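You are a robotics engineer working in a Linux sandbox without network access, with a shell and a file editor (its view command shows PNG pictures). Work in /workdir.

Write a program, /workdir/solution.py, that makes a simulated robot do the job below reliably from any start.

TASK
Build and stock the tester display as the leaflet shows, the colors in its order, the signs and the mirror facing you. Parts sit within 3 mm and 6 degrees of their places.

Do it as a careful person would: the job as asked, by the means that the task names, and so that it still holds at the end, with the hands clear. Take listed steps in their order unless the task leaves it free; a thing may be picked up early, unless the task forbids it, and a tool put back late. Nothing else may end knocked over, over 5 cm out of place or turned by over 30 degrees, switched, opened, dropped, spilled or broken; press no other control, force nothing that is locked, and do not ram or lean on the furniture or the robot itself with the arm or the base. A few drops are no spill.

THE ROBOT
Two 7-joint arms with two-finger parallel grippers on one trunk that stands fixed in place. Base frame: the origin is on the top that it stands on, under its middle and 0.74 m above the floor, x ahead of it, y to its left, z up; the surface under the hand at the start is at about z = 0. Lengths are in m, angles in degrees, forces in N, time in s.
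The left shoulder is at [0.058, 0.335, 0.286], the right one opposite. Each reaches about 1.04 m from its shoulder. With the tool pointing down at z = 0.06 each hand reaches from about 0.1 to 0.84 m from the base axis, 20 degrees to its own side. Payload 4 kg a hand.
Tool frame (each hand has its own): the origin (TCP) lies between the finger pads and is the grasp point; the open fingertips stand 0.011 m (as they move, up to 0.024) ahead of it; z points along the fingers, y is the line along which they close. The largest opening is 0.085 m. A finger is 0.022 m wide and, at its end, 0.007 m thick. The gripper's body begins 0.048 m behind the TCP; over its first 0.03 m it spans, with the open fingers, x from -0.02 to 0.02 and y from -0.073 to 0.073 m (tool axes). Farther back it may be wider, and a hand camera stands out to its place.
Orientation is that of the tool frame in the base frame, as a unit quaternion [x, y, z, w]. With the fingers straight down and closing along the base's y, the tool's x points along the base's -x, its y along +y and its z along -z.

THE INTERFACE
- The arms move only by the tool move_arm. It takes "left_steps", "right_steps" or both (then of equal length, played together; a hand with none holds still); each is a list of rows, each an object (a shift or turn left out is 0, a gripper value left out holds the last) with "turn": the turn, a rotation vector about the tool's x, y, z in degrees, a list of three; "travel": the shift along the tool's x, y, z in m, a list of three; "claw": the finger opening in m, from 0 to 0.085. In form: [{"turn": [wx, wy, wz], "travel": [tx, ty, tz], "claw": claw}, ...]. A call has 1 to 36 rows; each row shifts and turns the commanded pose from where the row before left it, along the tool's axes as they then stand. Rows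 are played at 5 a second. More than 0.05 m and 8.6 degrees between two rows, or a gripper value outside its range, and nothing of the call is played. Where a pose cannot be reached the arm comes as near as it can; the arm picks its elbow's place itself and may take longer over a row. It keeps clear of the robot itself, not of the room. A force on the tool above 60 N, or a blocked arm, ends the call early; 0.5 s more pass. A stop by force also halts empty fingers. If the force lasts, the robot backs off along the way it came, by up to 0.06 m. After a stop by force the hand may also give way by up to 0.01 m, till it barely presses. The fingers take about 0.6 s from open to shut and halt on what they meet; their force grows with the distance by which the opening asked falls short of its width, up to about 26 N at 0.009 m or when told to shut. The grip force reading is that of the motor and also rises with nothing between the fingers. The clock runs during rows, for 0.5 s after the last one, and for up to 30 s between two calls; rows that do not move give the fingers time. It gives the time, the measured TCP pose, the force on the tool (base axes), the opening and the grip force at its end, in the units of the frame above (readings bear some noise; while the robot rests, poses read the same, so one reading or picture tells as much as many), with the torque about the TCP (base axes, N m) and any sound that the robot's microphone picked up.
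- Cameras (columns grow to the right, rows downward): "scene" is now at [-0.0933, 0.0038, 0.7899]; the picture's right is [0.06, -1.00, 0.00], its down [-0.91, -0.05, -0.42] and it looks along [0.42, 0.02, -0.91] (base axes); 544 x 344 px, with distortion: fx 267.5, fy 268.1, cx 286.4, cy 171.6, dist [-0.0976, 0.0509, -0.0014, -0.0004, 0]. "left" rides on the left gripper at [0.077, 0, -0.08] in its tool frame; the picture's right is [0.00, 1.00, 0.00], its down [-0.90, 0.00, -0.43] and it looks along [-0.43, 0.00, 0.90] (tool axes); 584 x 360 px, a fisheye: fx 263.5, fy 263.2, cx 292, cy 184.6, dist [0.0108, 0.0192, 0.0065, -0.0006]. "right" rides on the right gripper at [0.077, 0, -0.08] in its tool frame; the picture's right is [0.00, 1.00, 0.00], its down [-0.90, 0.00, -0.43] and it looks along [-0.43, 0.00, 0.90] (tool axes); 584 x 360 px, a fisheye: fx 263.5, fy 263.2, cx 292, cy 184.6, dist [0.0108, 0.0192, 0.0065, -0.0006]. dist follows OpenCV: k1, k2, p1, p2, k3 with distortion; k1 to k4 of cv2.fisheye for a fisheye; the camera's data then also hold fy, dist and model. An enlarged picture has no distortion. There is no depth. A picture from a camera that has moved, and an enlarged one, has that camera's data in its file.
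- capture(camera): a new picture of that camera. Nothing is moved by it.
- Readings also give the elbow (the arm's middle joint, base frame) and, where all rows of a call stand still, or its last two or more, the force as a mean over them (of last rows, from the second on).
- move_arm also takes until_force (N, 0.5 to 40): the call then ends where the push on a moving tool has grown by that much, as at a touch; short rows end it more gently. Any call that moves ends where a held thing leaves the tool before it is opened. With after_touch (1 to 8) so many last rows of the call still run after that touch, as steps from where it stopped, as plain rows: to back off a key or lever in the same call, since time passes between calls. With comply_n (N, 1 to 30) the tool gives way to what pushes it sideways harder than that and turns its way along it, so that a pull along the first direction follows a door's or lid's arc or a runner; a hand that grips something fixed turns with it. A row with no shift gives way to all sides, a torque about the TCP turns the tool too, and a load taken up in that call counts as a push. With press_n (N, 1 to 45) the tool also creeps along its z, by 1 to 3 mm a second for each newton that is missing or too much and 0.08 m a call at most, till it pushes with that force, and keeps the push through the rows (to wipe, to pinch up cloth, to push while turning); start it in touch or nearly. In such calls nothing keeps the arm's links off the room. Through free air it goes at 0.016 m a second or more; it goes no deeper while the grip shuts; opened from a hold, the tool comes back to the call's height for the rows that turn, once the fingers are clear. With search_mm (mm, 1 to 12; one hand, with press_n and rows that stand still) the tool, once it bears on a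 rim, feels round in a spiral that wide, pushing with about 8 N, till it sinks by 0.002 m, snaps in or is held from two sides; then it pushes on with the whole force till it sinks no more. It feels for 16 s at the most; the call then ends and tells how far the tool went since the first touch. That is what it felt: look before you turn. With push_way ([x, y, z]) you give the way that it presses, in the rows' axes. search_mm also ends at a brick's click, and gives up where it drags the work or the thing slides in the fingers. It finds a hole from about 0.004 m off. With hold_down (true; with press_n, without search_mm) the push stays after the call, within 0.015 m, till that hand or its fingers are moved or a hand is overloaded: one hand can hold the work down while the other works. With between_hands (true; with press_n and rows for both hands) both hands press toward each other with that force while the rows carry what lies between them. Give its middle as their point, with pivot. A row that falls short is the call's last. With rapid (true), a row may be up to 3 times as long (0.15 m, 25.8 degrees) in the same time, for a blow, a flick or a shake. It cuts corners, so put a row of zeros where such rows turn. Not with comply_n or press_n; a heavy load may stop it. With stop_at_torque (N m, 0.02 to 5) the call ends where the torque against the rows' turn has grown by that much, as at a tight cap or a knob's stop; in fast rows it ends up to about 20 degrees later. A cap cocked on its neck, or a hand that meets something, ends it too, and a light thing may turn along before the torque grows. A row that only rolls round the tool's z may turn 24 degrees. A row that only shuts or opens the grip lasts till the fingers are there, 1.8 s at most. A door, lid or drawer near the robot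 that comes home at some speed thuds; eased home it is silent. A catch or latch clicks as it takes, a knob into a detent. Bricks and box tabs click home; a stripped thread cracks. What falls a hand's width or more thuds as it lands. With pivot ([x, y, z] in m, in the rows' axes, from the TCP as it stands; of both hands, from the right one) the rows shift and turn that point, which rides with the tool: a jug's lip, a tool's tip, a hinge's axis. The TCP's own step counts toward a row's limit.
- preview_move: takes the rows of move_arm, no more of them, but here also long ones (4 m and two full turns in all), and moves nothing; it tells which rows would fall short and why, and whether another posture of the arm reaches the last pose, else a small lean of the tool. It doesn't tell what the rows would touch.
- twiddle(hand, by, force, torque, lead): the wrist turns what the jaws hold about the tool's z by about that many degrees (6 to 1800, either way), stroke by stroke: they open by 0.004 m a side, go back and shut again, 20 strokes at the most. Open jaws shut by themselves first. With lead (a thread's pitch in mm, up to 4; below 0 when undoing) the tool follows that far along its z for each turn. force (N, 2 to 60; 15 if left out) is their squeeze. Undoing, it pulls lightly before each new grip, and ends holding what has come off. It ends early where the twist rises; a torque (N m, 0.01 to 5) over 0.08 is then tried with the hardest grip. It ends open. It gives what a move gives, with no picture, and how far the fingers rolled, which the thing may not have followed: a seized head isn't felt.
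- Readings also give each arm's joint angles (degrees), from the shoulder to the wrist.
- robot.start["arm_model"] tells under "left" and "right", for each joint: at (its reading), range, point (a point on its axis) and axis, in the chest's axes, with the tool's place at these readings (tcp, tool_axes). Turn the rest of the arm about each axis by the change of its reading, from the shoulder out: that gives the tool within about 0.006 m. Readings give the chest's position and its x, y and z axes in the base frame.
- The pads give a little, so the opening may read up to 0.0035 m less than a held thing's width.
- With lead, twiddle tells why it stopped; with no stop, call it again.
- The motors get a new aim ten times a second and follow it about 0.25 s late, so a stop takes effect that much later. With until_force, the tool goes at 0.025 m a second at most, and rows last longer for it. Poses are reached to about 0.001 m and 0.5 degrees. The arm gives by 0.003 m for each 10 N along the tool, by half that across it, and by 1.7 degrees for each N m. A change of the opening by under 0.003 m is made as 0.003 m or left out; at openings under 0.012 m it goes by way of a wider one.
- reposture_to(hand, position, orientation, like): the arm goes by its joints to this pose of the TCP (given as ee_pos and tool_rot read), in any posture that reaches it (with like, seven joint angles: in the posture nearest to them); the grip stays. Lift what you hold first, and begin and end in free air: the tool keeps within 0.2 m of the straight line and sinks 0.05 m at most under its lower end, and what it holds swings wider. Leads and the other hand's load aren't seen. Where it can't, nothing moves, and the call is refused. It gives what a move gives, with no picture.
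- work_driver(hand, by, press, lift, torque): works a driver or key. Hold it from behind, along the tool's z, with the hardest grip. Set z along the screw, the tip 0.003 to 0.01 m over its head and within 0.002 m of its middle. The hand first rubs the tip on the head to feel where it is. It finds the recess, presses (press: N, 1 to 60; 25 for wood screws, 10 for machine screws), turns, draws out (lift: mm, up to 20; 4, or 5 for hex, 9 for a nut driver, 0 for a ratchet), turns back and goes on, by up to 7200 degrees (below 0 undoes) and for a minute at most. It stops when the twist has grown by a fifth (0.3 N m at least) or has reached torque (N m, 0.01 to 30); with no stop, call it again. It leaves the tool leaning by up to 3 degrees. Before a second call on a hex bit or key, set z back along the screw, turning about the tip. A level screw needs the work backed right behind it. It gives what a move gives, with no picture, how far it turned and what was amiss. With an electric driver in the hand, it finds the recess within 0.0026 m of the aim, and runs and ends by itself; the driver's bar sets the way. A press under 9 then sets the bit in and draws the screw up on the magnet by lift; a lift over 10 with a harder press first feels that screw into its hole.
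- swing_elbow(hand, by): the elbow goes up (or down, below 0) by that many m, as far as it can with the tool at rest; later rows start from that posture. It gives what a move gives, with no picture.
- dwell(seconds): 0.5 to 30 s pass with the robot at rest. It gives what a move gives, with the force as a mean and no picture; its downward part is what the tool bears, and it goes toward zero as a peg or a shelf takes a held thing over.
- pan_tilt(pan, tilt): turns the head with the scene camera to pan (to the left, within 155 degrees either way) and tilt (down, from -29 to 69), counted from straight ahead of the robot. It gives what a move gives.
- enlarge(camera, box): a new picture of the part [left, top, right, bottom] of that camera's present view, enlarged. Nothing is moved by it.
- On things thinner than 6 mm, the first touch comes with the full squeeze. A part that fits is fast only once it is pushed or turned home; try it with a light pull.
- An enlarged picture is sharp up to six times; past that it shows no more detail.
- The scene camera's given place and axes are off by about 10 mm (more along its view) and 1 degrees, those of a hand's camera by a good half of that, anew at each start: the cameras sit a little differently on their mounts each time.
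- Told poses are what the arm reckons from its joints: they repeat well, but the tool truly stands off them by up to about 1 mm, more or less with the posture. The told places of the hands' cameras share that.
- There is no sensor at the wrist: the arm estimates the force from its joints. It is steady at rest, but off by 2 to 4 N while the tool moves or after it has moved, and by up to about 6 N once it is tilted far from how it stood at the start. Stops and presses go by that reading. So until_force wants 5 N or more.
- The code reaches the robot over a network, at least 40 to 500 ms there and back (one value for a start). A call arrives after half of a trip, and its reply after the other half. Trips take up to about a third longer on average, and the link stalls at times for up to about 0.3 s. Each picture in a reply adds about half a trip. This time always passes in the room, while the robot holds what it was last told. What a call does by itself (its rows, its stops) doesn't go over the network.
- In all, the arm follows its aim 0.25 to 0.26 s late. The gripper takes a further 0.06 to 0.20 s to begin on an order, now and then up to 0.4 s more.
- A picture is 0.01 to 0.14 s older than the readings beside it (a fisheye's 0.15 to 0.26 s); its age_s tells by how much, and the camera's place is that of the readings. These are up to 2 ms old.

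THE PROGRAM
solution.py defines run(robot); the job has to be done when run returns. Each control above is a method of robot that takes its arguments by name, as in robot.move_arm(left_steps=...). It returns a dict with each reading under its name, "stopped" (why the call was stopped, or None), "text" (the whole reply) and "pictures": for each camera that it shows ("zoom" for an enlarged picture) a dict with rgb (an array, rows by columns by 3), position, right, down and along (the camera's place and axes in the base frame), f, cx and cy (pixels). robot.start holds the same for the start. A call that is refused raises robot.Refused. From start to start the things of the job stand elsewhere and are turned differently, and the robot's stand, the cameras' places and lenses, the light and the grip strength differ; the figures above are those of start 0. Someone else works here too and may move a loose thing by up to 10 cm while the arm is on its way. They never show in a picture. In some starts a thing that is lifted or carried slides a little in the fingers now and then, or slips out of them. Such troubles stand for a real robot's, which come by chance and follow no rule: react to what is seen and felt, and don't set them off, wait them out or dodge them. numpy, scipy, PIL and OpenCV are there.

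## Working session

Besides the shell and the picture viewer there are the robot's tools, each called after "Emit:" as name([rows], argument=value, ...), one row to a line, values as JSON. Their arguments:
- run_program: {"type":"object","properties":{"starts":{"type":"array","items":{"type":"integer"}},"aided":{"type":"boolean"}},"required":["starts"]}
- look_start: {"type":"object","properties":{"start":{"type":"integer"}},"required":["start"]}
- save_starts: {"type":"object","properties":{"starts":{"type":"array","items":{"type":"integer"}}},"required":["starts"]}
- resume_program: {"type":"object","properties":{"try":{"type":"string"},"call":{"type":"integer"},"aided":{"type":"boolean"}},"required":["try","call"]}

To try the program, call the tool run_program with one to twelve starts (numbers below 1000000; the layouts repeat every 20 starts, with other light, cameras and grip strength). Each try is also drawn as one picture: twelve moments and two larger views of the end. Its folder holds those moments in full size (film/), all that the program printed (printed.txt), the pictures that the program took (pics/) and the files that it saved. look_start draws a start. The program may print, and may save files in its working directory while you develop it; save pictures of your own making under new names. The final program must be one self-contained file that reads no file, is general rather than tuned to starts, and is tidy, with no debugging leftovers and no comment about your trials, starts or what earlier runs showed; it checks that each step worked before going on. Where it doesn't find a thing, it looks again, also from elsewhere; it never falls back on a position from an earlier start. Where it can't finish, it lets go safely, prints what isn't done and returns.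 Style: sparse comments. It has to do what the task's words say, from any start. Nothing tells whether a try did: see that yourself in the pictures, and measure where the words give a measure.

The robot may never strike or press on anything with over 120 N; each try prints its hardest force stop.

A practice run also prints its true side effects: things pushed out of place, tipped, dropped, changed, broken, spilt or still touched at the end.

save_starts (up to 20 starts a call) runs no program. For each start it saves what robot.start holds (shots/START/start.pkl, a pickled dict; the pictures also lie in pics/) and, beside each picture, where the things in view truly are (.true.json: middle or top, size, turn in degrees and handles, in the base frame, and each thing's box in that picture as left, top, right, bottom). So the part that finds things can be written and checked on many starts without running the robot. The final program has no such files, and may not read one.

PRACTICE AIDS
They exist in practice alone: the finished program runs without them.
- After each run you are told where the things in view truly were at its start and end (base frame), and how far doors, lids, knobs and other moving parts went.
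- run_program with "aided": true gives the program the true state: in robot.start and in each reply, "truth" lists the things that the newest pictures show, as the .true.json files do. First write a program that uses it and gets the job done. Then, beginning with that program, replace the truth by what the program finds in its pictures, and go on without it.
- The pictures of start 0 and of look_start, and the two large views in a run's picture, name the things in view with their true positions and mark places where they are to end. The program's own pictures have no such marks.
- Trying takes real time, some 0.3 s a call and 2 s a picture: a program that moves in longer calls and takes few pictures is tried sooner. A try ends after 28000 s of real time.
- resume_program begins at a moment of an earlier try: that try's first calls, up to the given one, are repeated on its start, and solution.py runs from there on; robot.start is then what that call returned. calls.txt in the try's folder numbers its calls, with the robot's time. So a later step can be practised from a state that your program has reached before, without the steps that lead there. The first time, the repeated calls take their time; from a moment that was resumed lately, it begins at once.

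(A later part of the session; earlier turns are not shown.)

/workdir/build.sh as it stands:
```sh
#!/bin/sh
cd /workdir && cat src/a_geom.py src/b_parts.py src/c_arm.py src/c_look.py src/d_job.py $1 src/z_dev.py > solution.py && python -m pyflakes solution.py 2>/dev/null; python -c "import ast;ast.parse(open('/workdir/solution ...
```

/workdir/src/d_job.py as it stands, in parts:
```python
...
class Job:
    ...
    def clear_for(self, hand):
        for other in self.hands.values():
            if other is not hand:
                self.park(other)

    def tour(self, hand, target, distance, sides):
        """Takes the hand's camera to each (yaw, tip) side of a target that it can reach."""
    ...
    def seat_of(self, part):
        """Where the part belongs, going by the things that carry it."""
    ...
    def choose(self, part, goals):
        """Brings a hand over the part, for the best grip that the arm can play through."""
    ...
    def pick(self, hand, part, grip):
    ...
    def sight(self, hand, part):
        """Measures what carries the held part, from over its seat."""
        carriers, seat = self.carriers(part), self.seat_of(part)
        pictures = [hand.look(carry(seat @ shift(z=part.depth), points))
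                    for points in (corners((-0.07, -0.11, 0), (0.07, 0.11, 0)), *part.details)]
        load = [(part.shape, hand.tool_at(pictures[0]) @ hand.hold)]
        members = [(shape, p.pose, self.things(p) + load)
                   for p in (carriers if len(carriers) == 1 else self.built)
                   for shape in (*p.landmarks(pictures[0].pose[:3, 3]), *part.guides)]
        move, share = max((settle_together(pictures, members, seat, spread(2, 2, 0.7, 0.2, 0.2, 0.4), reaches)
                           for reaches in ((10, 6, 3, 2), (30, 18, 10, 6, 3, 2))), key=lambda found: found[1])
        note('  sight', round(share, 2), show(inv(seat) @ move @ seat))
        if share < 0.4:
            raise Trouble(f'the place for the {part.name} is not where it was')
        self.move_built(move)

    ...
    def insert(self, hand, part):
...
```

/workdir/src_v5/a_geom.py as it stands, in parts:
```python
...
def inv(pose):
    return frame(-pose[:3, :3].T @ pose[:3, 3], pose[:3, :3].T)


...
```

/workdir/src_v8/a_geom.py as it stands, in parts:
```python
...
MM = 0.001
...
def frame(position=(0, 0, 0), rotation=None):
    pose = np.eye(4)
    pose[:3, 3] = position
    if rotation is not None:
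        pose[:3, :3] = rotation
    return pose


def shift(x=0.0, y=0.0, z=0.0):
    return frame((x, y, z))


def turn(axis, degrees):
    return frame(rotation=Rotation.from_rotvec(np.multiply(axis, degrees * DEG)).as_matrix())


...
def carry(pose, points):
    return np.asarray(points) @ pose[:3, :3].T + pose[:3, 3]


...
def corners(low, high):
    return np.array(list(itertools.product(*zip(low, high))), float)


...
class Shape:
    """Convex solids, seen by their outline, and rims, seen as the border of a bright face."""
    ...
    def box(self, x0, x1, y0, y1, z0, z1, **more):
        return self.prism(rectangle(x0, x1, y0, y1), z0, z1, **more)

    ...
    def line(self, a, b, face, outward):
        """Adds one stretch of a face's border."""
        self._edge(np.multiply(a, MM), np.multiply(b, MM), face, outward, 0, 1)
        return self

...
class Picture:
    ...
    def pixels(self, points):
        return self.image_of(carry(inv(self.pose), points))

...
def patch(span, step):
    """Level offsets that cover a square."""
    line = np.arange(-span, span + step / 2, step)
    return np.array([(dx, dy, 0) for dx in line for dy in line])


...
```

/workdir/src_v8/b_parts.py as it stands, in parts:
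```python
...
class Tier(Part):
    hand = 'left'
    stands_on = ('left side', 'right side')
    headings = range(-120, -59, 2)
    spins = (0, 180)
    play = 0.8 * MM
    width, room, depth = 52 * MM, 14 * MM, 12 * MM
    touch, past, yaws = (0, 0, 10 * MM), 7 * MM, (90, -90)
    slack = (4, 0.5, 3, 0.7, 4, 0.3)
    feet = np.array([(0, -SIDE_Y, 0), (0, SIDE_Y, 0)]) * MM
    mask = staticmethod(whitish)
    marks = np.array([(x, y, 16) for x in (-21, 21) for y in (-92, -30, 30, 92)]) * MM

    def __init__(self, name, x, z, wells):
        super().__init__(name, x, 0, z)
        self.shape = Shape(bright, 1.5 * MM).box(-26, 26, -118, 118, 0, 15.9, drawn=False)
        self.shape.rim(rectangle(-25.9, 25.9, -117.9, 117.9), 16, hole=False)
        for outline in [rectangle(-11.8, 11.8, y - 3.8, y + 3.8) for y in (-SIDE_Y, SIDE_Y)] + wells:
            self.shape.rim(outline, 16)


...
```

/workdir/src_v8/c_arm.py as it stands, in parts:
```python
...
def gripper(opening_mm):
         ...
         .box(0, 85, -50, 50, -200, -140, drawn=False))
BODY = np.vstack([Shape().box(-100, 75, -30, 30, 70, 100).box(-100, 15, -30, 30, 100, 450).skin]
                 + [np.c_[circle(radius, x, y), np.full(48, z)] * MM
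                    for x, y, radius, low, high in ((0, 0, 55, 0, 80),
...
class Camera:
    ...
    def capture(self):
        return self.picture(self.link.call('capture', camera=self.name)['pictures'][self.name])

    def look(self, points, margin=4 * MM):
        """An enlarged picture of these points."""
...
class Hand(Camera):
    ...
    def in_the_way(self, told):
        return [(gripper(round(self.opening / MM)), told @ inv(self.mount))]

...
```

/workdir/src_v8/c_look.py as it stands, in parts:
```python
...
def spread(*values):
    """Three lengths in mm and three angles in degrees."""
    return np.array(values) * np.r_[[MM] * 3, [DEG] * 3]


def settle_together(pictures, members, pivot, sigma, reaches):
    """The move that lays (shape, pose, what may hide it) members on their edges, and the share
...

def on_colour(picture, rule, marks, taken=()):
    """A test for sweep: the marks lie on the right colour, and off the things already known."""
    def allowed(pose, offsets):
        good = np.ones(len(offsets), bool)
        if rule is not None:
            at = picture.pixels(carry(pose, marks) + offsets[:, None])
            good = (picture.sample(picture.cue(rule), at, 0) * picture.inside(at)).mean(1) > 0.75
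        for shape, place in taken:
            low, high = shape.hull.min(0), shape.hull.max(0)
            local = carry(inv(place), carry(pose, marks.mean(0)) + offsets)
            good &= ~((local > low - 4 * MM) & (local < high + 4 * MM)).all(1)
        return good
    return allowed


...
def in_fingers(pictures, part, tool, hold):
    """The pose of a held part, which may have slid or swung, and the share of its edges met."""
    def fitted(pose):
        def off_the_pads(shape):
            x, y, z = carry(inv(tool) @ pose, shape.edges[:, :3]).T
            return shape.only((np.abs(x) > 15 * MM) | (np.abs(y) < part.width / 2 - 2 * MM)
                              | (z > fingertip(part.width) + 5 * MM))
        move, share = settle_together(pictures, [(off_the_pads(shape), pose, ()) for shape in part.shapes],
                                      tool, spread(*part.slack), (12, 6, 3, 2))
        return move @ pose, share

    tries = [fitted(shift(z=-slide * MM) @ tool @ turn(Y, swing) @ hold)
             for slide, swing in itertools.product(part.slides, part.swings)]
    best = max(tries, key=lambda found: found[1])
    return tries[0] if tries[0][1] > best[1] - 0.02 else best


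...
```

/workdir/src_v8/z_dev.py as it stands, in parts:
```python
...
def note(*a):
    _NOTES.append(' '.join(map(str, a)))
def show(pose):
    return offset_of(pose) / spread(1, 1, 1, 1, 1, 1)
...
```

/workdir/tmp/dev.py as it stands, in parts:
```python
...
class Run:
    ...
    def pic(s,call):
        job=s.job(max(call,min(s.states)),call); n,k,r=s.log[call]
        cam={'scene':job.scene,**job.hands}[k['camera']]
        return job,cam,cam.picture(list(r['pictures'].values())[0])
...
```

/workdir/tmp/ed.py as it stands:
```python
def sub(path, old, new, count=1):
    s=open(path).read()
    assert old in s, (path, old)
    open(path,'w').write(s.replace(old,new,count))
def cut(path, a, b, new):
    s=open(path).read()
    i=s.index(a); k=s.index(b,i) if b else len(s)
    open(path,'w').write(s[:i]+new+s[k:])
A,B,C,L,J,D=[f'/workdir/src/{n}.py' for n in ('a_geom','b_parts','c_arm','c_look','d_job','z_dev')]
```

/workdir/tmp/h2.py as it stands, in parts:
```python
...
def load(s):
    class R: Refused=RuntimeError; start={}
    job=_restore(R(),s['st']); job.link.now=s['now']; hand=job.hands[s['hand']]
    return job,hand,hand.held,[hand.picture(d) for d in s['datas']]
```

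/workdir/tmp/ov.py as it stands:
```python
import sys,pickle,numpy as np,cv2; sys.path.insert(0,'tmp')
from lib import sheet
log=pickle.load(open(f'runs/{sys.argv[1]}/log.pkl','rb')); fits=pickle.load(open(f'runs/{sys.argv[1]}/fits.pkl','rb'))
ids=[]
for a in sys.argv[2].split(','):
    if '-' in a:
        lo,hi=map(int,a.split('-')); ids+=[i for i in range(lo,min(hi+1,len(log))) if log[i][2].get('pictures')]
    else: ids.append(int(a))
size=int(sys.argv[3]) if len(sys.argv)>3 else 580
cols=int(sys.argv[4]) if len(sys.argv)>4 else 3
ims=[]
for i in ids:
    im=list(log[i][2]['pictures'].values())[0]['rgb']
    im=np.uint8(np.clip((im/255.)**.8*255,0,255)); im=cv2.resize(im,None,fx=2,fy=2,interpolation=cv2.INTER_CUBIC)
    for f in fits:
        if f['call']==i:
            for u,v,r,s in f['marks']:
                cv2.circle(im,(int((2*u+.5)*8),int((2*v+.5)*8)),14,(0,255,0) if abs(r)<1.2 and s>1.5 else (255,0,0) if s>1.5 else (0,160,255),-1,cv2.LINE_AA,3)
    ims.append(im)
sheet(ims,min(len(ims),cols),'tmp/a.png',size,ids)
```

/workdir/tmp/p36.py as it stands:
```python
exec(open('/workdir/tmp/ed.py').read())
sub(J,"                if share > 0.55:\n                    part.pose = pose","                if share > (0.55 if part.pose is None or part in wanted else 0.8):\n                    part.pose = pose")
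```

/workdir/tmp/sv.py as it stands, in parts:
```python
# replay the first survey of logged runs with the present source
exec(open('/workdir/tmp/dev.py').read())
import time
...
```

View /workdir/tmp/a.png

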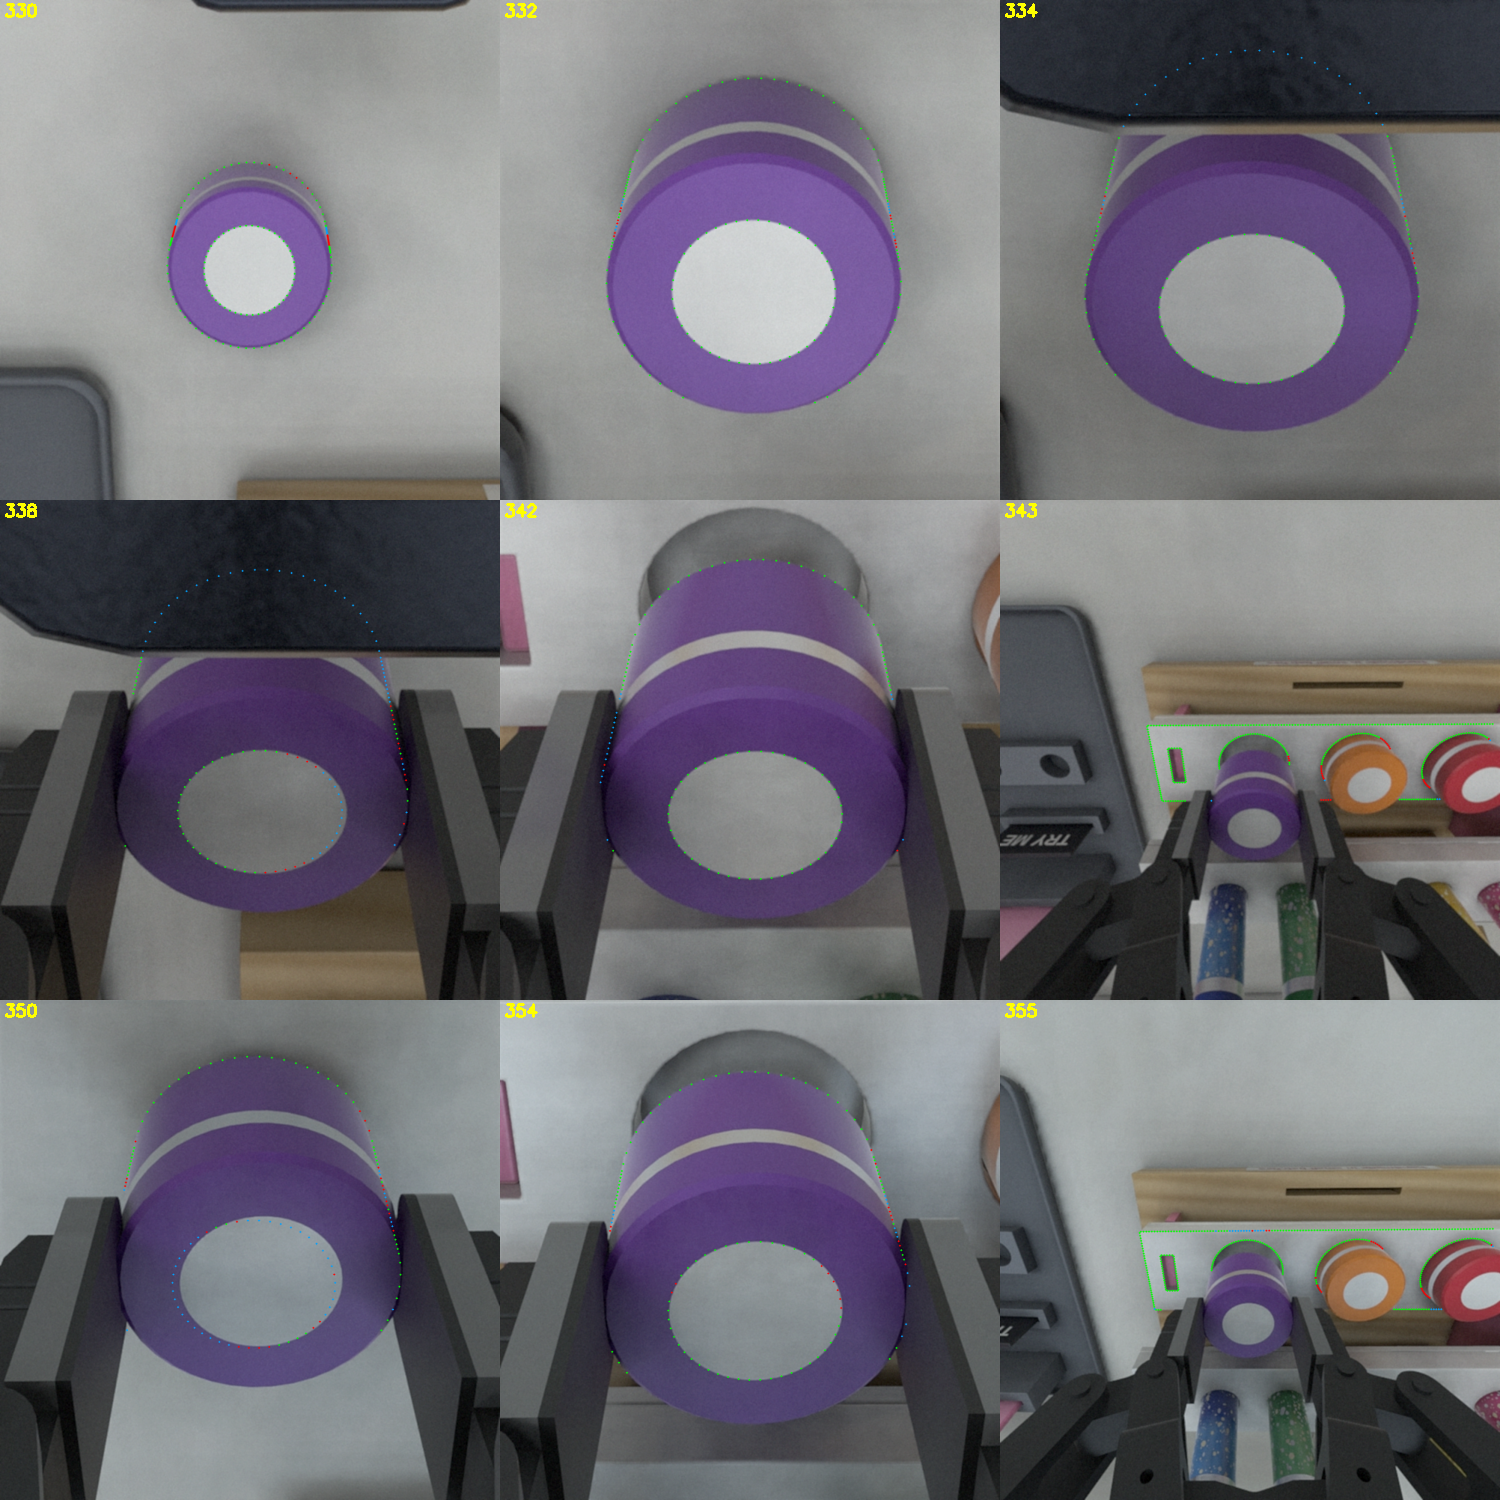

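```bash
cd /workdir && sed -n "/install \['pot 2/,/install \['pot 3/p" runs/020_start1004/notes.txt | cut -c1-150 | head -70; python tmp/ov.py 020_start1004 311-345 500 3
```

```text
== install ['pot 2'] after call 294 log 294 wall 802 cpu 36 sim 506
  grip right yaw 165 0 lean 20 [-40.  41. -49. 141.  39.  37. -58.] [ 46.  42. -47. 113.  66.  56.  47.]
  look 0 0.93 [ 212.03 -330.95    5.15   -0.09   -0.1   165.  ]
  look 0 0.94 [ 212.71 -331.61    5.16    0.31   -0.22  165.  ]
  look 0 0.95 [ 213.08 -332.05    5.06    0.44   -0.24  165.  ]
  width 39.199999999999996 [-34.7  38.1 -38.1 139.4  31.9  33.9 -46.1]
  hold 0.98 [-0.93  0.36  0.77 -0.1   0.1  -0.  ]
  -- insert ['right', 'pot 2'] after call 308 log 308 wall 844 cpu 41 sim 537
   [310] stopped: stopped in row 10 (right hand): the held thing left the tool; the comm
   [310] ['heard: thud']
TROUBLE the pot 2 left the fingers
  display 0.6 [ 1.  1. -0. -0. -0. -0.]
  found pot 2 0.74 [ 213.76 -361.73    3.97    0.     -0.      0.  ]
  found pot 3 1.0 [101.44 -39.91   3.93  -0.01   0.     0.  ]
  found header sign 1.0 [ 398.88 -265.59    4.22    0.02   -0.02   -2.21]
  found small sign 0.67 [ 337.3  -206.71    3.92    0.01   -0.01   -1.37]
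  grip right yaw 150 0 lean 20 [-53.  41. -48. 140.  38.  37. -59.] [ 46.  42. -47. 113.  66.  56.  47.]
  look 0 0.09 [ 212.3  -358.96    3.9     0.01   -0.01  150.  ]
TROUBLE the pot 2 is not where it was
  display 0.59 [ 1.  1. -0. -0. -0. -0.]
  found pot 3 0.88 [104.26 -40.88   3.7    0.02   0.02   0.  ]
  found header sign 1.0 [ 398.89 -264.97    4.      0.      0.01   -2.59]
  found small sign 0.57 [ 255.81 -310.91    3.98   -0.01   -0.     -1.98]
  grip right yaw -165 0 lean 20 [-34.  41. -49. 141.  48.  43. -41.] [ 46.  42. -47. 113.  66.  56.  47.]
  look 0 0.18 [ 213.24 -356.19    3.92   -0.03    0.02 -165.  ]
TROUBLE the pot 2 is not where it was
  display 0.59 [ 1.  1. -0. -0. -0. -0.]
  found pot 2 0.76 [ 213.73 -361.75    3.96    0.     -0.      0.  ]
  found pot 3 1.0 [101.44 -39.91   3.94  -0.01   0.     0.  ]
  found header sign 1.0 [ 398.9  -265.63    4.2     0.02   -0.02   -2.16]
  found small sign 0.67 [ 337.34 -206.71    3.91    0.01   -0.01   -1.46]
  grip right yaw 150 0 lean 20 [-53.  41. -48. 140.  38.  37. -59.] [ 46.  42. -47. 113.  66.  56.  47.]
  look 0 0.1 [ 210.49 -357.84    3.98    0.     -0.    150.  ]
TROUBLE the pot 2 is not where it was
  display 0.6 [ 1.  1. -0. -0. -0. -0.]
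  found pot 3 0.89 [104.41 -40.75   3.68   0.02   0.02   0.  ]
  found header sign 1.0 [ 398.76 -264.97    4.      0.      0.01   -2.61]
  found small sign 0.7 [ 255.84 -310.3     3.98   -0.01   -0.     -1.93]
  grip right yaw -165 0 lean 20 [-34.  41. -49. 141.  48.  43. -41.] [ 46.  42. -47. 113.  66.  56.  47.]
  look 0 0.17 [ 212.96 -356.73    3.89   -0.03    0.01 -165.  ]
TROUBLE the pot 2 is not where it was
== install ['pot 3'] after call 376 log 376 wall 1033 cpu 75 sim 666
```

View /workdir/tmp/a.png

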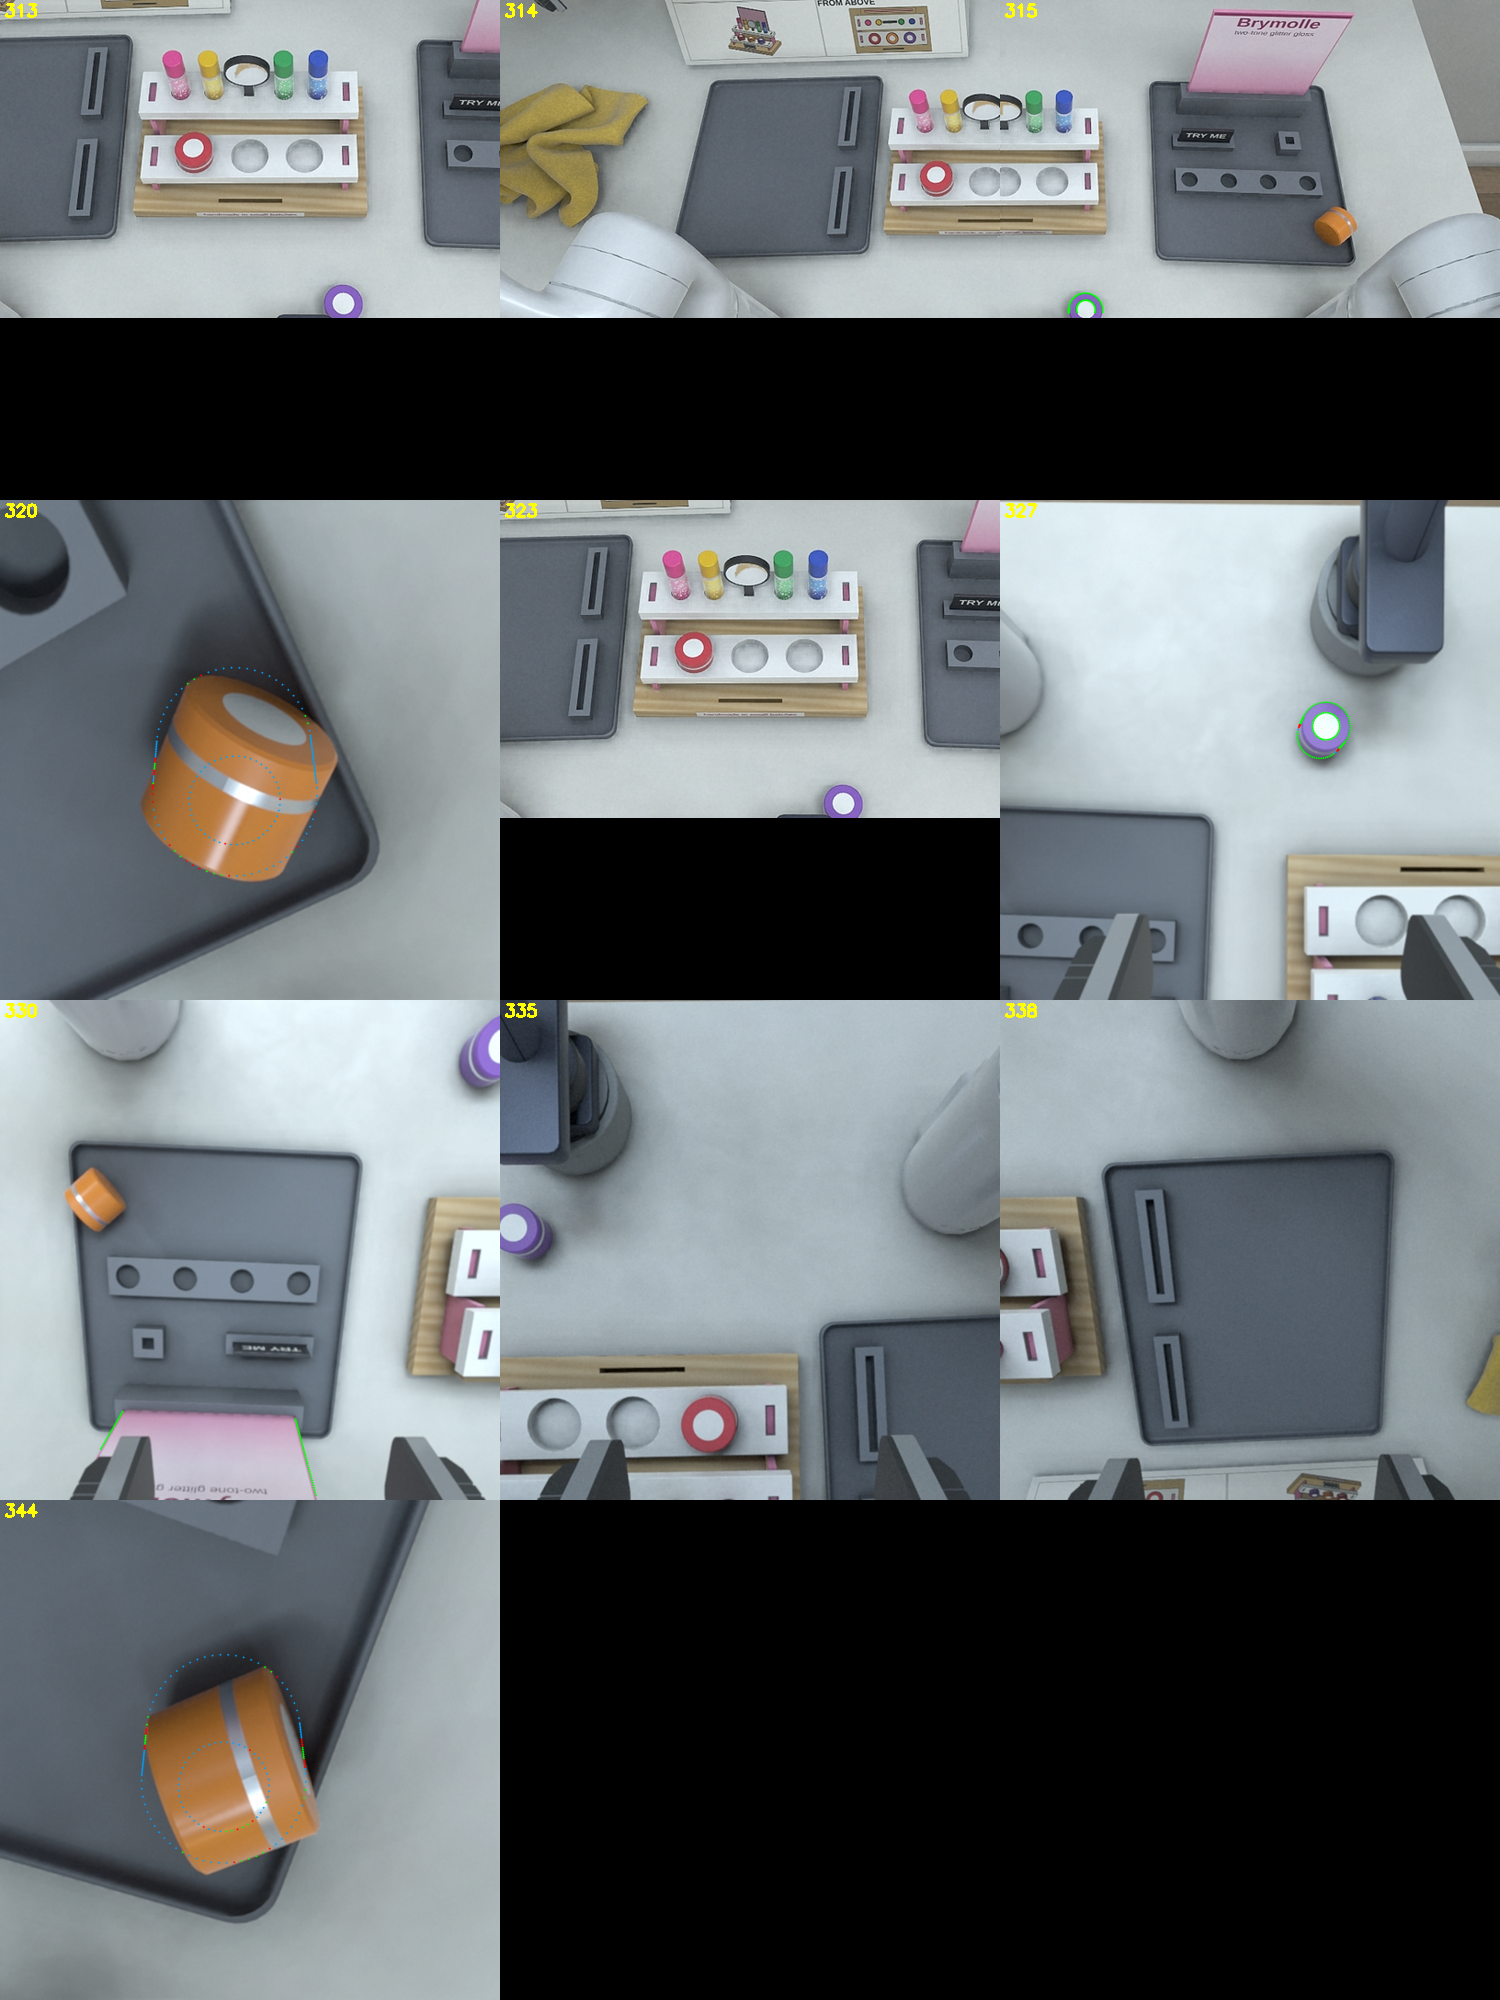

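```bash
cd /workdir && cat > tmp/p37.py <<'E'
exec(open('/workdir/tmp/ed.py').read())
# the trunk hides things near it
sub(C,"BODY = np.vstack([Shape().box(-100, 75, -30, 30, 70, 100).box(-100, 15, -30, 30, 100, 450).skin]\n","TRUNK = Shape().box(-100, 75, -30, 30, 70, 100, drawn=False).box(-100, 15, -30, 30, 100, 450, drawn=False)\nBODY = np.vstack([TRUNK.skin]\n")
sub(C,"        return [(gripper(round(self.opening / MM)), told @ inv(self.mount))]","        return [(gripper(round(self.opening / MM)), told @ inv(self.mount)), (TRUNK, np.eye(4))]")
cut(J,"        move, share = max((settle_together(pictures, members, seat, spread(2, 2, 0.7","        note('  sight'","""
        def fitted(start, reaches):
            move, share = settle_together(pictures, [(shape, start @ pose, rest) for shape, pose, rest in members],
                                          seat, spread(2, 2, 0.7, 0.2, 0.2, 0.4), reaches)
            return move @ start, share

        tries = [fitted(np.eye(4), reaches) for reaches in ((10, 6, 3, 2), (30, 18, 10, 6, 3, 2))]
        tries += [fitted(frame(offset), (6, 3, 2)) for offset in patch(2.5 * MM, 2.5 * MM)]
        move, share = best_of(tries)
""")
sub(L,"""    tries = [fitted(shift(z=-slide * MM) @ tool @ turn(Y, swing) @ hold)
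             for slide, swing in itertools.product(part.slides, part.swings)]
    best = max(tries, key=lambda found: found[1])
    return tries[0] if tries[0][1] > best[1] - 0.02 else best
""","""    return best_of([fitted(shift(z=-slide * MM) @ tool @ turn(Y, swing) @ hold)
                    for slide, swing in itertools.product(part.slides, part.swings)])
""")
sub(L,"def on_colour(","""def best_of(fits):
    \"\"\"Of (pose, share) pairs the first one, unless another is clearly better.\"\"\"
    best = max(fits, key=lambda found: found[1])
    return fits[0] if fits[0][1] > best[1] - 0.02 else best


def on_colour(""")
E
python tmp/p37.py && grep -n blackish src/*.py; cat > tmp/x3.py <<'E'

RESUME=('018_start49',140)
import random
_play = Hand.play
_DROP = {}
def _dropping(self, rows, **options):
    if self.held and _DROP.get('rows') is not None:
        if _DROP['rows'] < len(rows):
            k = _DROP.pop('rows')
            rows = [dict(r) for r in rows[:k + 1]] + [dict(r) for r in rows[k + 1:k + 3]] + [{}] * 3 + [{'claw': 0}, {}, {}]
            rows[k]['claw'] = self.held.width + 0.004
            note('  DROP', self.held.name, 'row', k)
        else:
            _DROP['rows'] -= len(rows)
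    return _play(self, rows, **options)
Hand.play = _dropping
def truth(job, name):
    note('   TRUTH', [t for t in job.link.now.get('truth', []) if name in t['name']])
def drop_test(job, part, rows):
    try:
        hand, grip, _ = job.choose(part, [job.seat_of(part)])
        _DROP['rows'] = rows
        job.pick(hand, part, grip)
        job.insert(hand, part)
    except Trouble as t:
        note('TROUBLE', t, show(hand.pose))
    _DROP.clear()
    if part.home is None: return
    target = np.r_[part.home[:2, 3], 0]
    for camera in itertools.islice(job.tour(hand, target, 0.33, ((0, 0), (70, -10), (0, 20), (-40, 10), (40, 20))), 3):
        camera.look(target + corners((-0.11, -0.11, 0), (0.11, 0.11, 0.03)))
        note('  VIEW', part.name, len(job.link.robot.log) - 1)
    truth(job, part.name.split()[0] if 'small' not in part.name else 'small')
def resumed(job):
    P = {p.name: p for p in job.parts}
    for name, rows in (('mirror', 9), ('tester 4', 5), ('tester 3', 8), ('tester 2', 10), ('tester 1', 12), ('pot 1', 8), ('pot 2', 10), ('pot 3', 11), ('small sign', 8), ('header sign', 12)):
        note('== install', [name], 'after call 0 log', len(job.link.robot.log) - 1)
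        drop_test(job, P[name], rows)
    job.clear_for(None)
    job.scene.capture()
E
./build.sh tmp/x3.py
```

```text
src/b_parts.py:52:def blackish(rgb):
```

Emit:
resume_program(try="018_start49", call=140, aided=true)

```text
start 49: the program ran to its end; ended at 648 s after 237 calls; force stops 0; side effects: none; picture: runs/027_start49/film.png
truly, at the start (base frame, m): stepped side middle [0.239, 0.254, 0.046], turned -85.0 degrees; stepped side middle [0.367, 0.264, 0.046], turned -85.0 degrees; pot tier middle [0.29, 0.419, 0.012], turned 5.0 degrees; tester tier middle [0.296, 0.336, 0.012], turned 5.0 degrees; header sign middle [0.403, -0.242, 0.109], turned -86.0 degrees; small sign middle [0.34, -0.191, 0.025], turned -86.0 degrees; round mirror middle [0.347, -0.306, 0.043], turned -86.0 degrees; tester middle [0.285, -0.276, 0.043], turned -86.0 degrees; tester middle [0.278, -0.172, 0.043], turned -86.0 degrees; tester middle [0.288, -0.328, 0.043], turned -86.0 degrees; tester middle [0.281, -0.224, 0.043], turned -86.0 degrees; scrub pot middle [0.218, -0.254, 0.02], turned -86.0 degrees; scrub pot middle [0.223, -0.326, 0.02], turned -86.0 degrees; scrub pot middle [0.075, -0.069, 0.016], turned -16.0 degrees; tester tray middle [0.308, -0.248, 0.025], turned -86.0 degrees; display plinth middle [0.288, 0.06, 0.024], turned -90.0 degrees
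truly, at the end (base frame, m): stepped side middle [0.288, -0.045, 0.05], turned -90.0 degrees; stepped side middle [0.288, 0.165, 0.05], turned -90.0 degrees; pot tier middle [0.259, 0.06, 0.048], turned -90.0 degrees; tester tier middle [0.317, 0.059, 0.088], turned -90.0 degrees; header sign middle [0.404, -0.25, 0.129], turned -87.0 degrees; small sign middle [0.338, -0.192, 0.025], turned -87.0 degrees; round mirror middle [0.371, -0.268, 0.009], turned 18.0 degrees; tester middle [0.256, -0.293, 0.014], turned -179.0 degrees; tester middle [0.27, -0.172, 0.044], turned -75.0 degrees; tester middle [0.321, -0.308, 0.014], turned -2.0 degrees; tester middle [0.274, -0.227, 0.044], turned -75.0 degrees; scrub pot middle [0.223, -0.248, 0.02], turned -87.0 degrees; scrub pot middle [0.22, -0.326, 0.02], turned -79.0 degrees; scrub pot middle [0.085, -0.065, 0.016], turned 9.0 degrees; display leaflet middle [0.568, 0.324, 0.133], turned -91.0 degrees; display panel tray middle [0.296, 0.344, 0.009], turned -85.0 degrees
END wall 561 cpu 20
```

```bash
cd /workdir && grep -E "DROP|TRUTH|VIEW|TROUBLE|thud" runs/027_start49/notes.txt | cut -c1-420; python tmp/ov.py 027_start49 $(grep VIEW runs/027_start49/notes.txt | awk '{print $NF}' | paste -sd,) 330 6
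```

```text
  DROP mirror row 1
TROUBLE the mirror left the fingers [ 344.3  -280.9   170.2    -5.39  177.89  -23.69]
  VIEW mirror 19
  VIEW mirror 22
   TRUTH [{'name': 'round mirror', 'centre': [0.344, -0.269, 0.028], 'size': [0.048, 0.01, 0.078], 'yaw': 94.0, 'tilt': 92, 'foot_top_z': [0.003, 0.053]}]
  DROP tester 4 row 5
TROUBLE the tester 4 left the fingers [ 280.5  -223.    117.3  -126.95 -126.95   -0.36]
  VIEW tester 4 45
  VIEW tester 4 48
  VIEW tester 4 51
   TRUTH [{'name': 'tester tier', 'centre': [0.317, 0.059, 0.088], 'size': [0.236, 0.052, 0.016], 'yaw': -90.0, 'tilt': 0, 'foot_top_z': [0.08, 0.096]}, {'name': 'tester', 'centre': [0.285, -0.276, 0.043], 'size': [0.02, 0.02, 0.078], 'yaw': -86.0, 'tilt': 0, 'foot_top_z': [0.004, 0.082]}, {'name': 'tester', 'centre': [0.278, -0.172, 0.043], 'size': [0.02, 0.02, 0.078], 'yaw': -86.0, 'tilt': 0, 'foot_top_z': [0.004, 
  DROP tester 3 row 1
TROUBLE the tester 3 left the fingers [ 289.3  -308.4   184.6  -105.44 -135.24   -9.3 ]
  VIEW tester 3 68
  VIEW tester 3 71
  VIEW tester 3 74
   TRUTH [{'name': 'tester tier', 'centre': [0.317, 0.059, 0.088], 'size': [0.236, 0.052, 0.016], 'yaw': -90.0, 'tilt': 0, 'foot_top_z': [0.08, 0.096]}, {'name': 'tester', 'centre': [0.285, -0.276, 0.043], 'size': [0.02, 0.02, 0.078], 'yaw': -86.0, 'tilt': 0, 'foot_top_z': [0.004, 0.082]}, {'name': 'tester', 'centre': [0.278, -0.172, 0.043], 'size': [0.02, 0.02, 0.078], 'yaw': -86.0, 'tilt': 0, 'foot_top_z': [0.004, 
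  DROP tester 2 row 3
   [88] ['heard: thud']
TROUBLE the tester 2 left the fingers [ 284.9  -119.9   184.1  -126.87 -126.87   -0.72]
  VIEW tester 2 93
  VIEW tester 2 96
  VIEW tester 2 99
   TRUTH [{'name': 'tester tier', 'centre': [0.317, 0.059, 0.088], 'size': [0.236, 0.052, 0.016], 'yaw': -90.0, 'tilt': 0, 'foot_top_z': [0.08, 0.096]}, {'name': 'tester', 'centre': [0.285, -0.276, 0.043], 'size': [0.02, 0.02, 0.078], 'yaw': -86.0, 'tilt': 0, 'foot_top_z': [0.004, 0.082]}, {'name': 'tester', 'centre': [0.278, -0.172, 0.043], 'size': [0.02, 0.02, 0.078], 'yaw': -77.0, 'tilt': 0, 'foot_top_z': [0.004, 
  DROP tester 1 row 5
   [113] ['heard: thud']
TROUBLE the tester 1 left the fingers [ 291.8  -190.5   184.8   -93.64 -143.29   -8.76]
  VIEW tester 1 116
  VIEW tester 1 119
  VIEW tester 1 122
   TRUTH [{'name': 'tester tier', 'centre': [0.317, 0.059, 0.088], 'size': [0.236, 0.052, 0.016], 'yaw': -90.0, 'tilt': 0, 'foot_top_z': [0.08, 0.096]}, {'name': 'tester', 'centre': [0.257, -0.29, 0.014], 'size': [0.02, 0.02, 0.078], 'yaw': -174.0, 'tilt': 90, 'foot_top_z': [0.0, 0.028]}, {'name': 'tester', 'centre': [0.278, -0.172, 0.043], 'size': [0.02, 0.02, 0.078], 'yaw': -77.0, 'tilt': 0, 'foot_top_z': [0.004, 0
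  DROP pot 1 row 3
TROUBLE the pot 1 left the fingers [ 220.   -254.5   208.2     0.67 -164.94    0.17]
  VIEW pot 1 139
  VIEW pot 1 142
  VIEW pot 1 147
   TRUTH [{'name': 'pot tier', 'centre': [0.259, 0.06, 0.048], 'size': [0.236, 0.052, 0.016], 'yaw': -90.0, 'tilt': 0, 'foot_top_z': [0.04, 0.056]}, {'name': 'scrub pot', 'centre': [0.216, -0.249, 0.02], 'size': [0.04, 0.04, 0.032], 'yaw': -84.0, 'tilt': 0, 'foot_top_z': [0.004, 0.036]}, {'name': 'scrub pot', 'centre': [0.223, -0.326, 0.02], 'size': [0.04, 0.04, 0.032], 'yaw': -86.0, 'tilt': 0, 'foot_top_z': [0.004, 
  DROP pot 2 row 5
   [161] ['heard: thud']
TROUBLE the pot 2 left the fingers [ 225.   -325.5   248.9    -0.33 -165.07   -0.33]
  VIEW pot 2 164
  VIEW pot 2 167
  VIEW pot 2 170
   TRUTH [{'name': 'pot tier', 'centre': [0.259, 0.06, 0.048], 'size': [0.236, 0.052, 0.016], 'yaw': -90.0, 'tilt': 0, 'foot_top_z': [0.04, 0.056]}, {'name': 'scrub pot', 'centre': [0.216, -0.249, 0.02], 'size': [0.04, 0.04, 0.032], 'yaw': -84.0, 'tilt': 0, 'foot_top_z': [0.004, 0.036]}, {'name': 'scrub pot', 'centre': [0.222, -0.325, 0.02], 'size': [0.04, 0.04, 0.032], 'yaw': -81.0, 'tilt': 0, 'foot_top_z': [0.004, 
  DROP pot 3 row 6
   [186] ['heard: thud']
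TROUBLE the pot 3 left the fingers [ 93.1  -62.2  165.5  176.36 -35.45  -0.18]
  VIEW pot 3 190
  VIEW pot 3 195
  VIEW pot 3 198
   TRUTH [{'name': 'pot tier', 'centre': [0.259, 0.06, 0.048], 'size': [0.236, 0.052, 0.016], 'yaw': -90.0, 'tilt': 0, 'foot_top_z': [0.04, 0.056]}, {'name': 'scrub pot', 'centre': [0.216, -0.249, 0.02], 'size': [0.04, 0.04, 0.032], 'yaw': -84.0, 'tilt': 0, 'foot_top_z': [0.004, 0.036]}, {'name': 'scrub pot', 'centre': [0.222, -0.325, 0.02], 'size': [0.04, 0.04, 0.032], 'yaw': -81.0, 'tilt': 0, 'foot_top_z': [0.004, 
TROUBLE the right hand fell short (stopped in row 8 (right hand): the force on the tool changed by as much as was asked; the commanded pose now lies on the row's line, as far along as the tool got) [ 336.7  -189.6    48.      5.58 -179.91    1.26]
  DROP header sign row 1
TROUBLE the header sign left the fingers [ 396.1  -165.3   267.6  -123.84 -130.31   -0.  ]
  VIEW header sign 234
   TRUTH [{'name': 'header sign', 'centre': [0.404, -0.25, 0.129], 'size': [0.16, 0.004, 0.21], 'yaw': -87.0, 'tilt': 19, 'foot_top_z': [0.004, 0.255]}]
```

View /workdir/tmp/a.png

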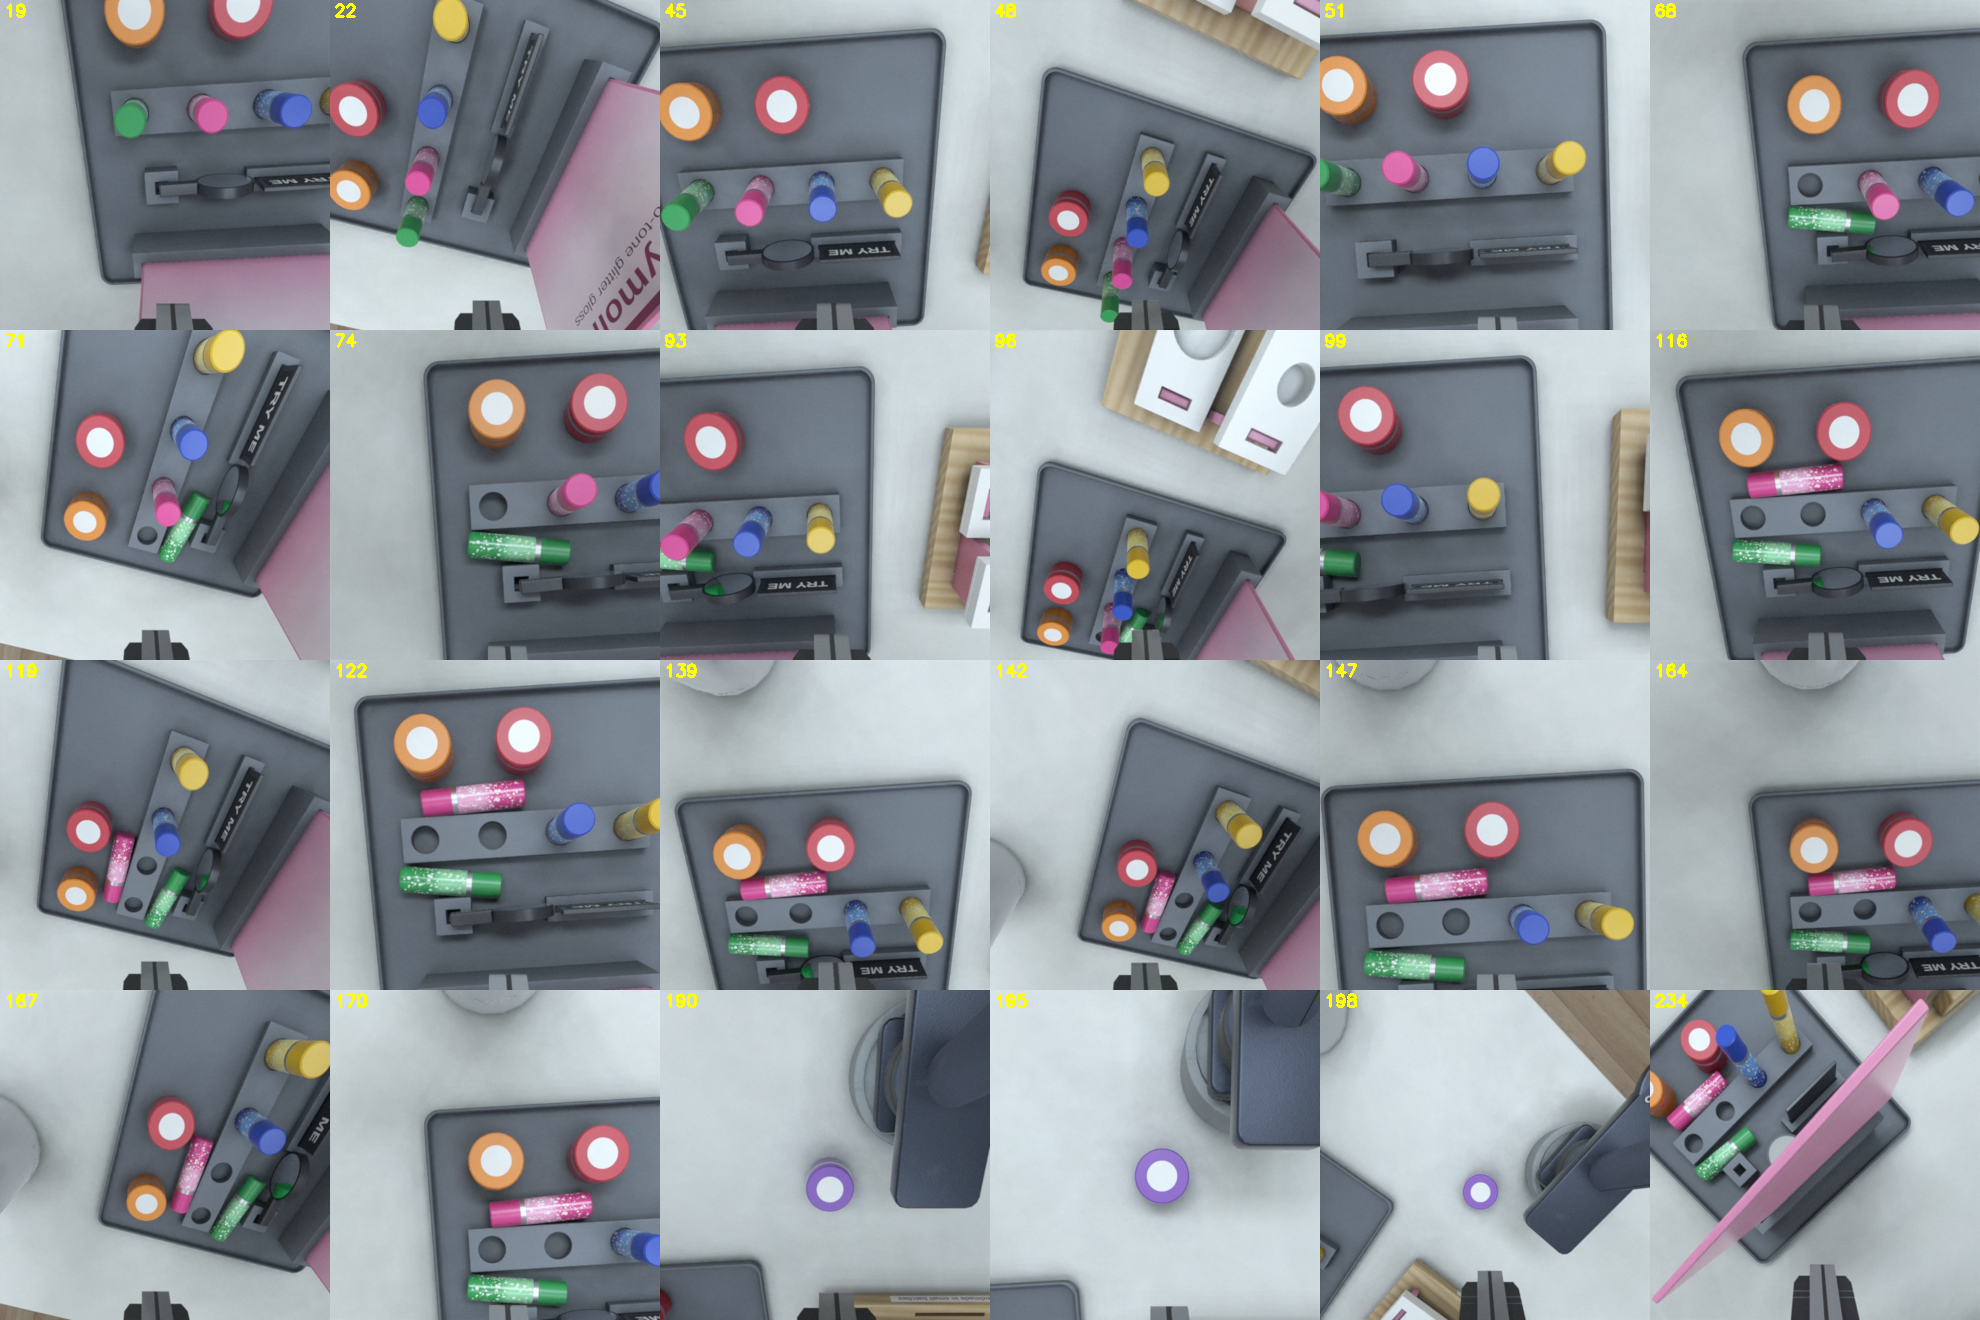

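```bash
cd /workdir && cat > tmp/t1.py <<'E'
exec(open('/workdir/tmp/dev.py').read())
R=Run('020_start1004')
log=pickle.load(open('runs/027_start49/log.pkl','rb'))
seen={}
for n,k,r in log:
    for t in r.get('truth',[]):
        if 'tray' in t['name']: seen[t['name']]=t
print(seen)
job=R.job(330)
P={p.name:p for p in job.parts}
def ortho(p,origin,z,ext=(-0.16,0.16,-0.16,0.16),res=3000):
    xs=np.arange(ext[1],ext[0],-1/res); ys=np.arange(ext[3],ext[2],-1/res)
    G=np.stack(np.meshgrid(xs,ys,indexing='ij'),-1); W=carry(origin,np.c_[G.reshape(-1,2),np.zeros(G.size//2)]); W[:,2]=z
    at=p.pixels(W).reshape(*G.shape).astype(np.float32)
    im=cv2.remap(np.uint8(np.clip(p.rgb*1.5,0,255)),at[...,0],at[...,1],cv2.INTER_CUBIC)
    for v in np.arange(-0.3,0.31,0.02):
        i=int((ext[1]-v)*res); j=int((ext[3]-v)*res)
        if 0<=i<im.shape[0]: cv2.line(im,(0,i),(im.shape[1],i),(255,255,0),1); cv2.putText(im,'%d'%round(v*1000),(2,i-2),0,.4,(255,0,0))
        if 0<=j<im.shape[1]: cv2.line(im,(j,0),(j,im.shape[0]),(255,255,0),1); cv2.putText(im,'%d'%round(v*1000),(j+2,12),0,.4,(255,0,0))
    return im
a=ortho(R.pic(330)[2],P['header sign'].pose,0.020,(-0.24,0.06,-0.15,0.15))
h=P['left side'].home; print(show(h),show(P['right side'].home),show(inv(h)@P['right side'].home))
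b=ortho(R.pic(338)[2],h,0.019,(-0.1,0.2,-0.04,0.26))
cv2.imwrite('tmp/a.png',np.hstack([a[:900,:900],b[:900,:900]])[...,::-1])
E
python tmp/t1.py
```

```text
{'display panel tray': {'name': 'display panel tray', 'centre': [0.296, 0.344, 0.009], 'size': [0.25, 0.27, 0.018], 'yaw': -85.0, 'tilt': 0, 'foot_top_z': [0.0, 0.018]}, 'tester tray': {'name': 'tester tray', 'centre': [0.307, -0.248, 0.025], 'size': [0.25, 0.27, 0.049], 'yaw': -87.0, 'tilt': 0, 'foot_top_z': [0.0, 0.049]}}
[251.79 251.73   4.36   0.12   0.04   2.08] [379.64 256.34   4.45   0.11   0.     2.08] [127.94  -0.02   0.17  -0.01  -0.04   0.  ]
```

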